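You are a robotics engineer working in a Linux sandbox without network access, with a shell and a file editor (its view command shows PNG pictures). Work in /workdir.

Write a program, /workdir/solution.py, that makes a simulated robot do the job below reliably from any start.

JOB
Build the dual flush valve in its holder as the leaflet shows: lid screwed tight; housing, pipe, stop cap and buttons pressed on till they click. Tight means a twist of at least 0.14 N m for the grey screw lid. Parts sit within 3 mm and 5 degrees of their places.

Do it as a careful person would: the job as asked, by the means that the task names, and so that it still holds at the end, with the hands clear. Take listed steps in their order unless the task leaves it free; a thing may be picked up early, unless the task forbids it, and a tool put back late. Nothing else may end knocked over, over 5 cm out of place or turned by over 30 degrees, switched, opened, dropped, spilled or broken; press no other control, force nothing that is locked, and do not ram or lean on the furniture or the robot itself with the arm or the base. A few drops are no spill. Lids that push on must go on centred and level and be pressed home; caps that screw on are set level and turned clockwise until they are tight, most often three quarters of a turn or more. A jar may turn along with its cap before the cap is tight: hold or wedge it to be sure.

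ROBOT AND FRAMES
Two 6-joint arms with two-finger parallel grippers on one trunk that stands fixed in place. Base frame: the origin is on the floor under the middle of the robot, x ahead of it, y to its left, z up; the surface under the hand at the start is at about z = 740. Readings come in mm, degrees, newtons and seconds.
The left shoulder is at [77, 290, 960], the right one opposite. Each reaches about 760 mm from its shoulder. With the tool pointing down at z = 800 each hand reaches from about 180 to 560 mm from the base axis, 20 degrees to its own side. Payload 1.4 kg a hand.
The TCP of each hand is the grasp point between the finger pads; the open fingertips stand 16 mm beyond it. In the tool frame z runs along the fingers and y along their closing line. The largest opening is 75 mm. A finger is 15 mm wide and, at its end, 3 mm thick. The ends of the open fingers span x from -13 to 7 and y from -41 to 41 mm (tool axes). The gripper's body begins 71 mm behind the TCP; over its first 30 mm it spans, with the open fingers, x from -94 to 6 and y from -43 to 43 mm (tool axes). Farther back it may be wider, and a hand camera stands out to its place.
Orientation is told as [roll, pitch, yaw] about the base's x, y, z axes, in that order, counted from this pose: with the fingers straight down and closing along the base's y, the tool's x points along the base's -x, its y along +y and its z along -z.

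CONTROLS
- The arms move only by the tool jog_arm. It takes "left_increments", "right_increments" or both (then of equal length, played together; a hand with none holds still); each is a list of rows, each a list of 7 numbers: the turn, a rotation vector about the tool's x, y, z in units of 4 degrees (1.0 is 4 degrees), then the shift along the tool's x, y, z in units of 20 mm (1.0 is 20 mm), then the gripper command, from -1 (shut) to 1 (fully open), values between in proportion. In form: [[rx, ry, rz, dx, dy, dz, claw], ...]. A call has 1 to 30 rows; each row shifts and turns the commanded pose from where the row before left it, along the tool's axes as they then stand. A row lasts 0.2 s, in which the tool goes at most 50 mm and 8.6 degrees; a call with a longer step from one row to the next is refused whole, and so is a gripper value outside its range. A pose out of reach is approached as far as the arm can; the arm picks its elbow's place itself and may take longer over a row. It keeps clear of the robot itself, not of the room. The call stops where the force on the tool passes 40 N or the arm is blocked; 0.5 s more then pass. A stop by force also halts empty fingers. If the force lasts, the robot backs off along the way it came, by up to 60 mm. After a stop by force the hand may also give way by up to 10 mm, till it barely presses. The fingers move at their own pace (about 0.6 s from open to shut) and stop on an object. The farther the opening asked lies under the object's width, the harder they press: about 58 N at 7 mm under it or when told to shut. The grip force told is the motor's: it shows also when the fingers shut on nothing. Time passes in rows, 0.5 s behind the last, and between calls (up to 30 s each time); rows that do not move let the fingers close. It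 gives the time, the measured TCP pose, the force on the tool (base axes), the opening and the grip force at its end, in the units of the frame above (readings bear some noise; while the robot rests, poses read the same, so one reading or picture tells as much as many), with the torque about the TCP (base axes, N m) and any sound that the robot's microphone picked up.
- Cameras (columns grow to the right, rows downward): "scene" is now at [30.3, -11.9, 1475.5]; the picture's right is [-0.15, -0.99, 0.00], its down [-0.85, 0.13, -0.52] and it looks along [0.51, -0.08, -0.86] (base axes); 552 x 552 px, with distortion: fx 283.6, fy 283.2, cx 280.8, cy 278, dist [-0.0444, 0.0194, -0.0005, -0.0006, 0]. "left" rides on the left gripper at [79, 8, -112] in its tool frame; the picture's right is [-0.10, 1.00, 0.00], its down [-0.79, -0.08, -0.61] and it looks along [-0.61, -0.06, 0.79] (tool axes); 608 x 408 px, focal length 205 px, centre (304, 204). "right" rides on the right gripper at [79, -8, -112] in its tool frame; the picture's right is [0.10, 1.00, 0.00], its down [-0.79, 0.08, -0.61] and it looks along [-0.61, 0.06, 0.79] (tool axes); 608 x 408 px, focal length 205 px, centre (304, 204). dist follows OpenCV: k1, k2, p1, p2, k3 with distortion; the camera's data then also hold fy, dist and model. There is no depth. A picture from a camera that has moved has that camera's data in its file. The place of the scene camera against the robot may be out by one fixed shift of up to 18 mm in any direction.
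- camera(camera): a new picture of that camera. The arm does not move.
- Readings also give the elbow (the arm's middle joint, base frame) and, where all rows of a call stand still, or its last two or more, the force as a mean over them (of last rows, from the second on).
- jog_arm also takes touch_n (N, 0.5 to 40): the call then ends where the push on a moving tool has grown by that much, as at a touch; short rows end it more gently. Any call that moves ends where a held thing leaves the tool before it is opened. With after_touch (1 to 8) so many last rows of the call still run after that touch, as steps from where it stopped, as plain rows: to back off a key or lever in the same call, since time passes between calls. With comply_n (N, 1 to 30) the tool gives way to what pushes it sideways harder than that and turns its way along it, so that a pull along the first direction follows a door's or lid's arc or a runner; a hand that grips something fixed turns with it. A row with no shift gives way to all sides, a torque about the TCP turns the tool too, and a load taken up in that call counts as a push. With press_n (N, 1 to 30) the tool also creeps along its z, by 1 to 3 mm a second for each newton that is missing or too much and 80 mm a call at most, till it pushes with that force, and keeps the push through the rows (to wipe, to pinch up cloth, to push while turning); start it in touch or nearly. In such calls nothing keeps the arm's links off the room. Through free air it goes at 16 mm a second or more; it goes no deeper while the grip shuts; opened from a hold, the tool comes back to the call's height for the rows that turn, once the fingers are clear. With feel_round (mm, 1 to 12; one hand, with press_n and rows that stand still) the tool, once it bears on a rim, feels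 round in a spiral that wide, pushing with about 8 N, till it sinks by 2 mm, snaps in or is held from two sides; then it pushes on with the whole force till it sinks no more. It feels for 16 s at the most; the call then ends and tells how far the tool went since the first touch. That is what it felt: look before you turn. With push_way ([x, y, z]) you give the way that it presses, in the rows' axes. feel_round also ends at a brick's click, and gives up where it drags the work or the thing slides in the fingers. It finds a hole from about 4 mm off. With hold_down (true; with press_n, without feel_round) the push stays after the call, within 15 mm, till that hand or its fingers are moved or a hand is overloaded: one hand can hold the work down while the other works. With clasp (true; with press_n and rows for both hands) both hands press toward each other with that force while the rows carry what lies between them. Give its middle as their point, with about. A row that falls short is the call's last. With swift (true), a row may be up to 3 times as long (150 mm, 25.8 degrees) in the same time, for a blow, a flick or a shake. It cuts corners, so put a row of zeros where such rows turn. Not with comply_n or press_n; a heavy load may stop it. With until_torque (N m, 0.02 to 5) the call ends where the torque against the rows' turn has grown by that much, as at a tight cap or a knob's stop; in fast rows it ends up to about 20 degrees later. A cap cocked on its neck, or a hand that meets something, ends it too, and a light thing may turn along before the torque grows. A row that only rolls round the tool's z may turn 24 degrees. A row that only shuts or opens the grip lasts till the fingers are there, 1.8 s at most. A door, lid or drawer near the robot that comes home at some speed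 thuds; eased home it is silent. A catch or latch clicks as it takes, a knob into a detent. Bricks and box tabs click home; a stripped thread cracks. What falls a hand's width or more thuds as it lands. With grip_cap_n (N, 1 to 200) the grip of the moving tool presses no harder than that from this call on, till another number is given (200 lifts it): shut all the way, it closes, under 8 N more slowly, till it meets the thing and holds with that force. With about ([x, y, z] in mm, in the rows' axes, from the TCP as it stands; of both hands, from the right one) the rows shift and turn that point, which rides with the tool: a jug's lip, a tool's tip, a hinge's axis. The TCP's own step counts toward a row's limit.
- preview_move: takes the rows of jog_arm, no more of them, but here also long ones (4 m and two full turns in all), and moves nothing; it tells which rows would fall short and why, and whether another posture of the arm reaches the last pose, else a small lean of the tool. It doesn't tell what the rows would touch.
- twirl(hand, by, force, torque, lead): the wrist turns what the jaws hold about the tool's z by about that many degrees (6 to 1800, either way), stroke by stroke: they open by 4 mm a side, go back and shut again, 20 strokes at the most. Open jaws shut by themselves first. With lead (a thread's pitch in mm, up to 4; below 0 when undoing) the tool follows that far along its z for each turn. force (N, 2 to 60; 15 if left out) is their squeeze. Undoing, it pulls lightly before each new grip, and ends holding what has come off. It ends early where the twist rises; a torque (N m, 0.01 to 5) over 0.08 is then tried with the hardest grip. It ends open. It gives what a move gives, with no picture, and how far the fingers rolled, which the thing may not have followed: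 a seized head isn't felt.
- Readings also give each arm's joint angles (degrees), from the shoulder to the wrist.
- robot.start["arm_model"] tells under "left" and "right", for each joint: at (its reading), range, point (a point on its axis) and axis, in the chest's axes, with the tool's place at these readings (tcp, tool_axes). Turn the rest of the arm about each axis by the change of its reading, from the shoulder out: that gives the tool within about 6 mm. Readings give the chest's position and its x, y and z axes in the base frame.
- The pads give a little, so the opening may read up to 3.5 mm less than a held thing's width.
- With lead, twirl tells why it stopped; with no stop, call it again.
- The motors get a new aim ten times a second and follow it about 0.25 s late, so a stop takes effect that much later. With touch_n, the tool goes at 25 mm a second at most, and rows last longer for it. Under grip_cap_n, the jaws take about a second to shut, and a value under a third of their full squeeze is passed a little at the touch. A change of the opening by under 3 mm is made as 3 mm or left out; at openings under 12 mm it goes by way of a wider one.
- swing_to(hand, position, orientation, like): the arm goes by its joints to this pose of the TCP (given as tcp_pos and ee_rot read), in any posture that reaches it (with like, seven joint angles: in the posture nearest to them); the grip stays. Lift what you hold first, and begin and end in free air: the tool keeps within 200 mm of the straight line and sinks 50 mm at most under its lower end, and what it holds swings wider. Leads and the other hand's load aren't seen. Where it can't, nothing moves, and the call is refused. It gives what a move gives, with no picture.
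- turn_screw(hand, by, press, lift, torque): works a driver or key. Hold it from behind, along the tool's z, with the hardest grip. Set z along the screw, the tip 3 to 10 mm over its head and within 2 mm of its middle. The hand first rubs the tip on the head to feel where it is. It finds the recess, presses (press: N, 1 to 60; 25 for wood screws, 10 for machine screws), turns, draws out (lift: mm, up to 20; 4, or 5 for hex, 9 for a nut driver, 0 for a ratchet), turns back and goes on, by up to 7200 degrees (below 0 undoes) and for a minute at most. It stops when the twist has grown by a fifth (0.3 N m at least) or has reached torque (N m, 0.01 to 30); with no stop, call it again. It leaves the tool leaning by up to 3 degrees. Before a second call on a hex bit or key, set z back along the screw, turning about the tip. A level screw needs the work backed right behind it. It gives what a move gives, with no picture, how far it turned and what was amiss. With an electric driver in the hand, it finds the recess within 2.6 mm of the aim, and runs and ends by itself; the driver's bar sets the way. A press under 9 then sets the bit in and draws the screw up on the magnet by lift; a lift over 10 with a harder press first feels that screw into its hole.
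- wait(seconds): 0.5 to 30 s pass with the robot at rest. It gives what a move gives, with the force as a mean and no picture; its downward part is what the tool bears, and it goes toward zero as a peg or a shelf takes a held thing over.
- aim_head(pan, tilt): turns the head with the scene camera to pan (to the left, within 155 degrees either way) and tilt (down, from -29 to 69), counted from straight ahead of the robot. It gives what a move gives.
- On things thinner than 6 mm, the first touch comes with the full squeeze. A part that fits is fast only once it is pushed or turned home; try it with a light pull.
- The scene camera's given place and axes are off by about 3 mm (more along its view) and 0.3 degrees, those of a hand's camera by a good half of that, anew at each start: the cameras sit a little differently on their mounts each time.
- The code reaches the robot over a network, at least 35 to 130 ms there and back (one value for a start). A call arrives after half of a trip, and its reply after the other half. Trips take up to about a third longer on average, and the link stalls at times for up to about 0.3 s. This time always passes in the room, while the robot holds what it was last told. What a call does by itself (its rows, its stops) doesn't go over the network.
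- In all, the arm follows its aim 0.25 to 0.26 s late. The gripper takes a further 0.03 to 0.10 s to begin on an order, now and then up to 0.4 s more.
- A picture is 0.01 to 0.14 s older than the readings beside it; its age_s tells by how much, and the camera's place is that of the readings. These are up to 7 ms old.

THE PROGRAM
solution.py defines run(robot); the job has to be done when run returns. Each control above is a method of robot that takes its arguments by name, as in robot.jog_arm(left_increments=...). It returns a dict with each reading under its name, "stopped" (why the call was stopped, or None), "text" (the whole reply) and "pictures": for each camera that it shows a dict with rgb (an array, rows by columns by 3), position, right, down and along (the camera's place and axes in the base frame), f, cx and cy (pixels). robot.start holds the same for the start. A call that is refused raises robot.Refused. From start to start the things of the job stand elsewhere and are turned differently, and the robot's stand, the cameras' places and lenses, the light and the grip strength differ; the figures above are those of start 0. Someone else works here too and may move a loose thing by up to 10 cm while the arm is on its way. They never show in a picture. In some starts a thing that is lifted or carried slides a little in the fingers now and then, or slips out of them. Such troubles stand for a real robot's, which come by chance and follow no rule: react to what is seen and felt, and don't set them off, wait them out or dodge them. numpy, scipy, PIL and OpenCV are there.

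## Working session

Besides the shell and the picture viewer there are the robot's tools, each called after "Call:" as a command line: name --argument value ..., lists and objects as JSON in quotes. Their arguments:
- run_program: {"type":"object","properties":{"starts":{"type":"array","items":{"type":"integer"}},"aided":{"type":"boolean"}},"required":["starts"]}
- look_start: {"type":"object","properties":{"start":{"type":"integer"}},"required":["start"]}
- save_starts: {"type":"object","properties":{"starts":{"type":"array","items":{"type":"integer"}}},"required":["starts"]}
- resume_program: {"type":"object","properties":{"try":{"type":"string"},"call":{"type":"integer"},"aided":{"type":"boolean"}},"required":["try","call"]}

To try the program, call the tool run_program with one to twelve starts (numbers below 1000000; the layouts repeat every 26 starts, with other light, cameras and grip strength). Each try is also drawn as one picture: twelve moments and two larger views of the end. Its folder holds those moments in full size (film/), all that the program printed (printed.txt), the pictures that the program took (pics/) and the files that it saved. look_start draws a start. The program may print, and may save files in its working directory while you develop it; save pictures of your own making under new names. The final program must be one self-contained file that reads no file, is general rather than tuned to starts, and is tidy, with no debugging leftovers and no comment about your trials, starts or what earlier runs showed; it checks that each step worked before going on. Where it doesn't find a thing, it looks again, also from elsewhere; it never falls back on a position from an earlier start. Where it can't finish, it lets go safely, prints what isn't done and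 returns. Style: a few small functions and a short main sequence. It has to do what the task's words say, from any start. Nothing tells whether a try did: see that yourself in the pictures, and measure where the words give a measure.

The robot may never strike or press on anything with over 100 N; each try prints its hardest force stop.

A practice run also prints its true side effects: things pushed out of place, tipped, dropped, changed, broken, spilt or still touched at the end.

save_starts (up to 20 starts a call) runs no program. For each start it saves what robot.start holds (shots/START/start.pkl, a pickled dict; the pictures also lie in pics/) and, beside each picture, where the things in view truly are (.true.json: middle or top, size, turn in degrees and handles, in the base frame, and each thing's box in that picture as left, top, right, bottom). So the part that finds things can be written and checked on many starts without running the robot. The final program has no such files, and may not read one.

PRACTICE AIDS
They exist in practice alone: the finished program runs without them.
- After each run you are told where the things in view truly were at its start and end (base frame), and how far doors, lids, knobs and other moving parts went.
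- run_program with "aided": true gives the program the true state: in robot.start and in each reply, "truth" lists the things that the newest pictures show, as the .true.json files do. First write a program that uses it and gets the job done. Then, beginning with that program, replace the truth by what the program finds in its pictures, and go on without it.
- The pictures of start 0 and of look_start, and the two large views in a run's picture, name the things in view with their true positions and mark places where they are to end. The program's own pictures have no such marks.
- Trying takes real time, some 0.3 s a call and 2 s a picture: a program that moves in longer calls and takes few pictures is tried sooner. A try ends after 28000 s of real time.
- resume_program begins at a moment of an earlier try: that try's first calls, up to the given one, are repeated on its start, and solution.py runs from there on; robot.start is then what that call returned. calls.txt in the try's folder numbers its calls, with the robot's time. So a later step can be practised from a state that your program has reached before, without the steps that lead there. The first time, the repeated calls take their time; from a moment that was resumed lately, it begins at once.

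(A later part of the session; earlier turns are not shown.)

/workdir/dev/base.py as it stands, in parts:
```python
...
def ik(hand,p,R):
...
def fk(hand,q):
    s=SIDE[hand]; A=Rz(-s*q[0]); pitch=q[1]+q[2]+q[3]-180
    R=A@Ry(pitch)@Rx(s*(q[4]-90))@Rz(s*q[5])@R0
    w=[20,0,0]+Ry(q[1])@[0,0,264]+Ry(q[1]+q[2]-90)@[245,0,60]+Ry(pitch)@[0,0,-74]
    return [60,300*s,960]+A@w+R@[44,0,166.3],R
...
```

```bash
cd /workdir; cat runs/007_start0/printed.txt | sed 's/  */ /g; s/\[ /[/g' | cut -c1-130
```

```text
arr 4.6 c [0. -0. -0. 0. 0. 0.] q [-0.4 -1. 1.3 0.3 -0.3 1.4] dp [-4.2 -3.9 2.9] F [-8.2 -5.6 -2.2]
zero 5.5 c [0. -0. -0. 0. 0. 0.] q [-0.4 -0.9 0.9 0.3 -0.3 0.4] dp [-2.1 -3.2 3.8] F [-6.8 -4.2 -1. ]
zero 6.5 c [0. -0. -0. 0. 0. 0.] q [-0.4 -0.9 0.9 0.3 -0.3 0.4] dp [-2. -3.1 3.9] F [-6.1 -3.8 -0.4]
zero 7.3 c [0. -0. -0. 0. 0. 0.] q [-0.4 -0.9 0.9 0.2 -0.3 0.4] dp [-1.7 -2.8 3.8] F [-3.1 -2.2 -0.4]
wait 12.9 c [0. -0. -0. 0. 0. 0.] q [-0.4 -0.9 0.8 0.2 -0.3 0.4] dp [-1.7 -2.8 3.8] F [-3.8 -2.4 -0.7]
zero20 17.6 c [0. -0. -0. 0. 0. 0.] q [-0.4 -0.9 0.8 0.2 -0.3 0.4] dp [-1.6 -2.6 3.8] F [-3.3 -2.5 0.4]
J1 18.7 c [0. 0.4 -0. 0. 0. -0. ] q [-0.4 -0.9 0.9 0.1 -0.3 0.2] dp [-1.3 -2.5 6.5] F [-10.5 -6.6 -2. ]
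J1 19.5 c [0. 0.8 -0. 0. 0. 0. ] q [-0.3 -0.3 0.4 0.1 -0.3 0.2] dp [0.3 -1.1 7.1] F [-10.2 -6.5 -1.9]
J1 20.3 c [-0. 1.2 -0. 0. 0. -0. ] q [-0.3 -0.2 0.3 0.1 -0.3 0.2] dp [1.1 -0.6 9. ] F [-8. -5.6 -0.1]
J1 21.2 c [0. 1.6 -0. 0. 0. 0. ] q [-0.3 -0.1 0.3 0. -0.3 0.2] dp [2. -0.2 11.4] F [-3. -2.6 -0.5]
J1 22.0 c [0. 2. -0. 0. -0. 0.] q [-0.3 1. 0.4 0.1 -0.3 0.2] dp [0.2 -1.2 5.8] F [-10.4 -6.8 -1.6]
J1 22.9 c [0. 2.4 -0. 0. 0. -0. ] q [-0.3 1.8 -0.4 0.2 -0.3 0.2] dp [1.9 0.1 6.2] F [-10.2 -7. -0.6]
J1 23.7 c [0. 2. -0. 0. -0. 0.] q [-0.3 1.8 -0.5 0.3 -0.3 0.2] dp [1.5 -0.1 3.4] F [-1.5 -1.1 0.8]
J1 24.7 c [0. 1.6 -0. 0. 0. 0. ] q [-0.3 1.9 -1. 0.6 -0.3 0.2] dp [1.5 -0.1 2.1] F [1.9 1.9 0.9]
J1 25.5 c [-0. 1.2 -0. 0. 0. -0. ] q [-0.3 1.8 -0. 0.1 -0.3 0.2] dp [-0.7 -1.6 -4.2] F [-6. -4.3 -3.8]
J1 26.3 c [0. 0.8 -0. 0. 0. 0. ] q [-0.3 1.8 -0.2 0.1 -0.3 0.2] dp [-0.8 -1.6 -6.8] F [4.9 1.6 -0.7]
J1 27.1 c [0. 0.4 -0. 0. 0. -0. ] q [-0.3 1.8 -0.5 0.3 -0.3 0.2] dp [-1.1 -1.5 -8.1] F [6.8 2.8 -0.1]
J1 28.1 c [0. -0. -0. 0. 0. 0.] q [-0.3 1.7 -0.5 0.3 -0.3 0.2] dp [-1.7 -1.9 -10.8] F [6.1 2.5 -1.5]
J1 28.9 c [0. -0.4 -0. 0. -0. -0. ] q [-0.3 1.7 -0.4 0.3 -0.3 0.2] dp [-2.4 -2.4 -13.6] F [0.8 -0.9 -2.9]
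J1 29.8 c [-0. -0.8 -0. 0. 0. -0. ] q [-0.3 1.6 -0.5 0.4 -0.3 0.2] dp [-2.3 -2.5 -15.9] F [3.9 3. -2.3]
J1 30.6 c [-0. -1.2 -0. 0. 0. -0. ] q [-0.3 1.2 -0.5 0.4 -0.3 0.2] dp [-2.1 -2.4 -15.5] F [5.7 2.4 -1.3]
J1 31.4 c [-0. -1.6 -0. 0. 0. -0. ] q [-0.3 0.5 -0.5 0.3 -0.3 0.2] dp [-1.3 -1.9 -13.1] F [4.4 2.5 -1. ]
J1 32.3 c [0. -2. -0. 0. 0. 0.] q [-0.3 0.2 -0.6 0.4 -0.2 0.2] dp [-1.5 -2.1 -14.1] F [6. 2.5 -1.3]
J1 33.1 c [0. -2.4 -0. 0. 0. -0. ] q [-0.3 -0.5 -0.7 0.3 -0.3 0.2] dp [-0.5 -1.3 -11. ] F [9.2 5.4 0.6]
J1 33.9 c [0. -2. -0. 0. 0. 0.] q [-0.3 -0.6 -0.6 0.3 -0.3 0.2] dp [-0.2 -1.1 -7.9] F [4.8 3.7 0.6]
J1 34.8 c [-0. -1.6 -0. 0. 0. -0. ] q [-0.3 -0.6 -0.3 0.4 -0.3 0.2] dp [-1. -1.5 -6.3] F [-0.3 -1. -0.8]
J1 35.7 c [-0. -1.2 -0. 0. 0. -0. ] q [-0.2 -0.6 -0.2 0.2 -0.3 0.2] dp [-0.5 -1.1 -3.7] F [-1.4 -1. -2.1]
J1 36.5 c [-0. -0.8 -0. 0. 0. -0. ] q [-0.2 -0.5 -0.2 0.1 -0.3 0.2] dp [0.5 -0.1 -1.1] F [7.2 2.9 1. ]
J1 37.3 c [0. -0.4 -0. 0. -0. -0. ] q [-0.2 -0.6 -0. 0.1 -0.3 0.2] dp [0.6 -0.5 1.2] F [-5. -2.9 -1. ]
J1 38.2 c [0. -0. -0. 0. 0. 0.] q [-0.2 -0.5 -0.1 0. -0.3 0.2] dp [1.4 -0.1 4.1] F [-1.8 -1.1 1.5]
J2 39.1 c [0. -0. 0.4 0. 0. -0. ] q [-0.2 -0.5 -0. 0.1 -0.3 0.2] dp [2.5 0.8 5.2] F [-3.7 -2.9 0. ]
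J2 39.9 c [-0. -0. 0.8 0. 0. -0. ] q [-0.2 -0.5 0.7 0. -0.3 0.2] dp [1.5 0.6 4.4] F [-6.8 -4.2 -0.9]
J2 40.7 c [0. -0. 1.2 0. 0. -0. ] q [-0.2 -0.5 0.6 0.2 -0.3 0.2] dp [2.3 0.8 5.5] F [-7.4 -5.2 -0.1]
J2 41.5 c [0. -0. 1.6 0. 0. 0. ] q [-0.2 -0.4 0.7 0.2 -0.3 0.2] dp [3.4 1.4 6.3] F [2.2 1.2 1.8]
J2 42.4 c [0. -0. 2. 0. -0. 0.] q [-0.2 -0.4 1. 0.2 -0.3 0.2] dp [3.5 1.7 6.4] F [1.2 0.6 1.9]
J2 43.2 c [-0. -0. 2.4 0. 0. -0. ] q [-0.2 -0.3 1.8 0.2 -0.4 0.2] dp [2.1 1.1 4.6] F [0.8 0.7 0.8]
J2 44.0 c [0. -0. 2. 0. -0. 0.] q [-0.2 -0.4 1.8 0.2 -0.3 0.2] dp [0.5 0.3 3.3] F [0.1 0.2 0.6]
J2 45.1 c [0. -0. 1.6 0. 0. 0. ] q [-0.2 -0.4 1. 0.5 -0.3 0.2] dp [0.8 0.4 5.3] F [-3.1 -2.4 0.1]
J2 46.0 c [0. -0. 1.2 0. 0. -0. ] q [-0.2 -0.4 1.1 0.5 -0.3 0.2] dp [-0.8 -0.4 4.1] F [-9.9 -6.7 -1.9]
J2 46.9 c [-0. -0. 0.8 0. 0. -0. ] q [-0.2 -0.4 0.6 0.5 -0.3 0.2] dp [-0.2 -0.2 4.5] F [-8.6 -5. -2.4]
J2 47.7 c [0. -0. 0.4 0. 0. -0. ] q [-0.2 -0.4 0.5 0. -0.3 0.2] dp [-0. -0. 2.4] F [3.7 2.3 1.3]
J2 48.5 c [0. -0. -0. 0. 0. 0.] q [-0.2 -0.4 0.3 0. -0.3 0.2] dp [-0.5 -0.5 2.3] F [2.5 1.2 1.3]
J2 49.4 c [-0. -0. -0.4 0. -0. -0. ] q [-0.2 -0.5 -0.6 0.2 -0.3 0.2] dp [0.6 0.1 5.1] F [-8.9 -5.2 -1.3]
J2 50.3 c [-0. -0. -0.8 0. 0. -0. ] q [-0.2 -0.5 -1.1 0.5 -0.3 0.2] dp [0. 0.1 5.6] F [-8.8 -5.5 -2. ]
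J2 51.2 c [-0. -0. -1.2 0. 0. -0. ] q [-0.2 -0.5 -1.6 0.5 -0.2 0.2] dp [0.5 -0.1 5.7] F [-6.3 -4.9 -0.3]
J2 52.1 c [0. -0. -1.6 0. 0. 0. ] q [-0.2 -0.6 -1.7 0.5 -0.2 0.2] dp [-0.3 -0.4 5.7] F [-10.5 -6.9 -2.7]
J2 53.0 c [0. -0. -2. 0. 0. 0.] q [-0.2 -0.6 -2.4 0.6 -0.2 0.2] dp [-0.1 -0.3 6.4] F [-7.3 -4.5 -1.6]
J2 53.8 c [0. -0. -2.4 0. 0. -0. ] q [-0.2 -0.6 -2.9 0.7 -0.3 0.2] dp [0.5 -0.3 7.1] F [-6.6 -3.9 -0.9]
J2 54.7 c [0. -0. -2. 0. 0. 0.] q [-0.2 -0.6 -3.1 0.7 -0.2 0.2] dp [1.9 0.8 8.6] F [-1.3 -0.6 1.4]
J2 55.5 c [0. -0. -1.6 0. 0. 0. ] q [-0.2 -0.4 -1.5 0.2 -0.2 0.2] dp [-0.3 -0.4 3.4] F [4.1 2.6 1.2]
J2 56.3 c [-0. -0. -1.2 0. 0. -0. ] q [-0.2 -0.5 -1.3 0.2 -0.3 0.2] dp [0.5 -0.6 4.9] F [-9.8 -5.6 -2.4]
J2 57.1 c [-0. -0. -0.8 0. 0. -0. ] q [-0.1 -0.5 -1.5 0.4 -0.3 0.2] dp [1.5 0.8 6.7] F [-4.4 -2.6 -0.7]
J2 58.0 c [-0. -0. -0.4 0. -0. -0. ] q [-0.1 -0.4 -1. 0.4 -0.2 0.2] dp [1.2 0.6 5.1] F [2.9 1.6 1.8]
J2 58.8 c [0. -0. -0. 0. 0. 0.] q [-0.1 -0.4 -0.8 0.3 -0.2 0.2] dp [2.2 1.4 6. ] F [-1.7 -0.5 0.6]
J0 59.6 c [0.4 -0. -0. 0. 0. 0. ] q [0. -0.4 -0.8 0.3 -0.2 0.2] dp [3.1 -0.3 6. ] F [-1.9 -2.8 0.3]
J0 60.5 c [0.8 -0. -0. 0. 0. 0. ] q [0.5 -0.4 -0.8 0.4 -0.3 0.2] dp [2.4 0.7 6. ] F [-3.3 -2.4 -0.7]
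J0 61.3 c [1.2 -0. -0. 0. 0. -0. ] q [0.7 -0.3 -0.6 0.3 -0.3 0.2] dp [2.6 -1.1 4.7] F [3.4 1.7 1.5]
J0 62.1 c [1.6 -0. -0. 0. 0. -0. ] q [1.2 -0.3 -0.3 0.3 -0.3 0.2] dp [1.3 -1.2 3.5] F [-1. -1.5 0.1]
J0 63.0 c [2. -0. -0. 0. 0. 0.] q [1.6 -0.3 -0.4 0.4 -0.3 0.2] dp [1.5 -1.2 3.5] F [-1.4 -1.8 0.3]
J0 63.8 c [2.4 -0. -0. 0. 0. -0. ] q [2. -0.2 -0.4 0.4 -0.3 0.2] dp [1.4 -1. 3.7] F [-2. -1.1 0.1]
J0 64.6 c [2. -0. -0. 0. 0. 0.] q [2. -0.3 -0.3 0.4 -0.3 0.2] dp [-0.2 1. 3.5] F [-5. -3.3 -1.1]
J0 65.4 c [1.6 -0. -0. 0. 0. -0. ] q [1.7 -0.3 -0.3 0.4 -0.3 0.2] dp [-1.1 2. 3.4] F [-7.9 -3.8 -1.1]
J0 66.4 c [1.2 -0. -0. 0. 0. -0. ] q [1.5 -0.3 -0.2 0.3 -0.3 0.2] dp [-1.6 2.9 3.8] F [-8.9 -4.2 -2.8]
J0 67.3 c [0.8 -0. -0. 0. 0. 0. ] q [1.2 -0.3 -0.5 0.3 -0.3 0.2] dp [-1.3 3.6 4.3] F [-1.4 -0.1 1. ]
J0 68.1 c [0.4 -0. -0. 0. 0. 0. ] q [0.8 -0.3 -0.4 0.4 -0.3 0.2] dp [-1.5 4.3 4.3] F [-2.2 -0.3 0.5]
J0 69.0 c [0. -0. -0. 0. 0. 0.] q [0.4 -0.3 -0.5 0.3 -0.2 0.2] dp [-1.3 4. 4.4] F [0.3 1.6 1.4]
J0 69.8 c [-0.4 -0. -0. 0. 0. -0. ] q [0. -0.3 -0.4 0.3 -0.2 0.2] dp [-1.3 3.8 4.4] F [1.6 1.5 1.4]
J0 70.6 c [-0.8 -0. -0. 0. 0. 0. ] q [-0.3 -0.4 -0.4 0.3 -0.2 0.2] dp [-1.6 4.2 4.2] F [1.9 2.2 0.6]
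J0 71.5 c [-1.2 -0. -0. 0. 0. -0. ] q [-0.7 -0.4 -0.3 0.3 -0.2 0.2] dp [-1.9 4.5 4.1] F [-2.2 -1.8 -0.5]
J0 72.3 c [-1.6 -0. -0. 0. 0. -0. ] q [-1.2 -0.4 -0.2 0.3 -0.2 0.1] dp [-1.7 3.7 4.2] F [-4.4 -2.3 -1.5]
J0 73.1 c [-2. -0. -0. 0. 0. -0.] q [-1.4 -0.4 -0.2 0.3 -0.2 0.2] dp [-2.3 4.9 4. ] F [-8.2 -3.5 -1.5]
J0 74.0 c [-2.4 -0. -0. 0. 0. -0. ] q [-1.9 -0.5 -0.1 0.2 -0.2 0.1] dp [-2. 4.2 3.9] F [-5.7 -3.1 -2. ]
J0 74.9 c [-2. -0. -0. 0. 0. -0.] q [-1.9 -0.4 -0.2 0.3 -0.2 0.2] dp [-0.5 2. 3.9] F [-3.8 -1.8 -0.9]
J0 75.7 c [-1.6 -0. -0. 0. 0. -0. ] q [-1.6 -0.4 -0.2 0.3 -0.2 0.2] dp [0. 0.6 3.8] F [-6.6 -3.9 -1.5]
J0 76.5 c [-1.2 -0. -0. 0. 0. -0. ] q [-1.6 -0.4 -0.3 0.3 -0.2 0.2] dp [1.3 -1.4 4. ] F [-4.9 -4.1 -1.5]
J0 77.5 c [-0.8 -0. -0. 0. 0. 0. ] q [-1.1 -0.4 -0.4 0.3 -0.2 0.2] dp [1.6 -0.9 4. ] F [-0.6 0.1 0.4]
J0 78.3 c [-0.4 -0. -0. 0. 0. -0. ] q [-0.7 -0.3 -0.4 0.3 -0.2 0.2] dp [1.6 -0.7 4.3] F [-0.3 0.3 1.1]
J0 79.2 c [0. -0. -0. 0. 0. 0.] q [-0.3 -0.3 -0.4 0.3 -0.2 0.2] dp [1.4 -0.5 4.1] F [-2. -2.2 0.4]
up 80.5 c [0. 1.5 -11.9 10.4 0. 0. ] q [-0.3 -0.1 -10.9 7.6 -0.2 0.1] dp [9.5 4. 6.8] F [-9.5 -7.5 -2.6]
dn 81.5 c [0. 1.3 -11.1 9.8 0. 0. ] q [-0.3 0.3 -11.2 7.6 -0.2 0.1] dp [9.8 4.4 6.5] F [-6.1 -4.5 -1.4]
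dn 82.3 c [0. 1.1 -10.3 9.2 0. 0. ] q [-0.3 0.4 -10.9 7.7 -0.2 0.2] dp [8.3 3.5 6.5] F [1.8 -0.2 1.5]
dn 83.1 c [0. 1. -9.6 8.6 0. 0. ] q [-0.3 0.5 -10.5 7.7 -0.2 0.1] dp [6.9 2.7 6.4] F [2.3 1. 2.3]
dn 84.0 c [0. 0.9 -8.9 8. 0. 0. ] q [-0.3 0.5 -10.2 7.7 -0.2 0.1] dp [6.3 2.4 7. ] F [1.6 2.2 1.7]
dn 84.8 c [0. 0.7 -8.2 7.5 0. 0. ] q [-0.3 0.6 -9.5 7.7 -0.2 0.1] dp [3.9 1. 6. ] F [3. 0.8 2.1]
dn 85.6 c [0. 0.6 -7.5 6.9 0. 0. ] q [-0.3 0.6 -9.3 7.6 -0.2 0.2] dp [3.7 0.8 6.8] F [3. 0.8 2.9]
dn 86.4 c [0. 0.5 -6.9 6.4 0. 0. ] q [-0.2 0.7 -8.1 7.2 -0.2 0.2] dp [1.1 -0.4 3.7] F [5.2 2.5 2.5]
dn 87.3 c [0. 0.4 -6.3 5.8 0. 0. ] q [-0.2 0.8 -7.4 6.7 -0.2 0.2] dp [1. -0.7 2.1] F [5.7 3.9 1.6]
dn 88.1 c [0. 0.4 -5.7 5.3 0. 0. ] q [-0.3 0.8 -7.1 6.2 -0.2 0.1] dp [2. 0. 2.6] F [5.7 2.4 1.6]
dn 89.0 c [0. 0.3 -5.1 4.8 0. 0. ] q [-0.2 0.9 -6.6 5.8 -0.2 0.2] dp [1.3 0. 2.1] F [6.4 2.2 2.3]
dn 89.8 c [0. 0.2 -4.5 4.3 0. 0. ] q [-0.2 0.9 -6.1 5.3 -0.2 0.1] dp [1.6 -0.3 1.7] F [6.4 3.6 2.5]
dn 90.6 c [0. 0.2 -3.9 3.8 0. 0. ] q [-0.2 0.9 -5.4 4.7 -0.2 0.2] dp [1. -0.4 0.3] F [6.6 4.2 1.7]
dn 91.7 c [0. 0.1 -3.4 3.3 0. 0. ] q [-0.2 1. -5.2 4.2 -0.2 0.2] dp [2. 0.6 0.9] F [6.6 4.1 2.2]
dn 92.5 c [0. 0.1 -2.9 2.8 0. 0. ] q [-0.2 1. -4.1 3.6 -0.2 0.2] dp [0.6 -0.3 -2.1] F [7.7 3.7 1.5]
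dn 93.4 c [0. 0.1 -2.4 2.3 0. 0. ] q [-0.2 1.1 -4. 3.2 -0.2 0.2] dp [1.5 0.2 -0.9] F [6.5 3.2 1.8]
dn 94.4 c [0. 0. -1.9 1.8 0. 0. ] q [-0.2 1.1 -3.4 2.8 -0.2 0.2] dp [1.4 0. -1.2] F [6.1 3.2 1.1]
dn 95.2 c [0. 0. -1.4 1.4 0. 0. ] q [-0.2 1.1 -2.8 2.2 -0.2 0.2] dp [0.8 -0.1 -2.4] F [8.8 3.7 2.2]
dn 96.0 c [0. 0. -0.9 0.9 0. 0. ] q [-0.2 1.2 -2. 1.6 -0.2 0.2] dp [0. -0.6 -3.9] F [8.1 4.8 1.4]
dn 96.8 c [0. -0. -0.5 0.5 0. 0. ] q [-0.2 1.2 -1.7 1.2 -0.2 0.2] dp [0.3 -0.1 -3.7] F [7.8 4.7 1.4]
dn 97.7 c [0. 0. 0. 0. 0. 0.] q [-0.2 1.2 -1. 0.7 -0.2 0.2] dp [0. -0.5 -4.9] F [8.8 4.6 0.2]
up 98.9 c [0. 1.5 -11.9 10.4 0. 0. ] q [-0.2 0.2 -11.3 7.6 -0.2 0.1] dp [10.1 5.1 5.5] F [-9.3 -5.1 -2.9]
slow 105.4 c [0. 0. 0. 0. 0. 0.] q [-0.1 1.2 -0.9 0.6 -0.2 0.2] dp [-0.2 -0.3 -5.1] F [7.6 4.4 0.1]
up 106.6 c [0. 1.5 -11.9 10.4 0. 0. ] q [-0.1 0.2 -10.7 7.6 -0.2 0.1] dp [7.5 4.4 2.9] F [-9.1 -5.9 -2.8]
fast 108.0 c [0. 0. 0. 0. 0. 0.] q [-0.1 1.2 -1. 1.1 -0.2 0.2] dp [-2.1 -1.1 -4.4] F [8.5 4.2 0.8]
Traceback (most recent call last):
 File "solution.py", line 93, in run
 x.play(h,[fk(h,q0+np.array([.6,1,1,.6,.6,.6])*2.5*(1-i/8)*(-1)**i) for i in range(9) for _ in range(2)]); show('dither')
 ~~~~~~^^^^^^^^^^^^^^^^^^^^^^^^^^^^^^^^^^^^^^^^^^^^^^^^^^^^^^^^^^^^^^^^^^^^^^^^^^^^^^^^^^^^^^^^^^^^^^^^^^
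 File "solution.py", line 49, in play
 s.jog(h,rows,**kw)
 ~~~~~^^^^^^^^^^^^^
 File "solution.py", line 40, in jog
 s.last=s.r.jog_arm(**{h+'_increments':[[float(x) for x in r] for r in rows]},**kw); s.note('jog',s.last)
 ~~~~~~~~~~~^^^^^^^^^^^^^^^^^^^^^^^^^^^^^^^^^^^^^^^^^^^^^^^^^^^^^^^^^^^^^^^^
Refused: row 3 steps farther than a row can; nothing moved
```

```bash
cd /workdir; python3 -c "import matplotlib" ; cat > dev/plot.py <<'E'
import cv2,numpy as np
def panel(series,w=420,h=300,title='',line=False):
    im=np.full((h,w,3),255,np.uint8)
    X=np.concatenate([np.asarray(s[0],float) for s in series]);Y=np.concatenate([np.asarray(s[1],float) for s in series])
    x0,x1,y0,y1=np.nanmin(X),np.nanmax(X)+1e-9,np.nanmin(Y),np.nanmax(Y)+1e-9
    f=lambda x,y:(int(45+(x-x0)/(x1-x0)*(w-55)),int(h-20-(y-y0)/(y1-y0)*(h-40)))
    for t in np.linspace(0,1,5):
        cv2.putText(im,f'{y0+t*(y1-y0):.2f}',(0,f(x0,y0+t*(y1-y0))[1]),0,.35,(0,0,0)); cv2.putText(im,f'{x0+t*(x1-x0):.2f}',(f(x0+t*(x1-x0),y0)[0]-22,h-4),0,.35,(0,0,0))
    if y0<0<y1: cv2.line(im,f(x0,0),f(x1,0),(200,200,200))
    if x0<0<x1: cv2.line(im,f(0,y0),f(0,y1),(200,200,200))
    for s,c in zip(series,[(200,0,0),(0,0,220),(0,150,0),(0,150,200),(150,0,150),(0,0,0)]*3):
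        P=[f(x,y) for x,y in zip(*s) if np.isfinite(y)]
        for p in P: cv2.circle(im,p,2,c,-1)
        if line: cv2.polylines(im,[np.array(P)],False,c)
    cv2.putText(im,title,(50,12),0,.45,(0,0,0)); return im
def grid(ps,n,out):
    ps=list(ps)+[ps[0]*0+255]*(-len(ps)%n)
    cv2.imwrite(out,np.vstack([np.hstack(ps[i:i+n]) for i in range(0,len(ps),n)]))
E
python3 - <<'E'
import sys; sys.path.insert(0,'/workdir')
from dev.base import *
from dev.plot import *
L=pickle.load(open('/workdir/runs/006_start0/log.pkl','rb'))
def jac(h,q):
    p,R=fk(h,q); J=[]
    for j in range(6):
        p2,R2=fk(h,q+1e-3*np.eye(6)[j]); J.append(np.r_[(p2-p)/1000,Rot.from_matrix(R2@R.T).as_rotvec()]/np.radians(1e-3))
    return np.array(J).T
D={'ramp':[],'o':[]}
for t,r in L[5:]:
    if t=='jog': continue
    h=list(r['pictures'])[0]
    q=np.delete(r[h+'_joint angles'],2); c=ik(h,*r['cmd'][h])
    D['ramp' if t=='ramp' else 'o'].append((c-q,jac(h,q).T@np.r_[r[h+'_wrist_force'],r[h+'_torque']]))
D={k:np.array(v) for k,v in D.items()}
grid([panel([(d[:,0,j],d[:,1,j]) for d in D.values()],title=f'joint {j}: torque vs cmd-q') for j in range(6)],3,'/workdir/v/a.png')
E
```

```text
Traceback (most recent call last):
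  File "<string>", line 1, in <module>
    import matplotlib
ModuleNotFoundError: No module named 'matplotlib'
```

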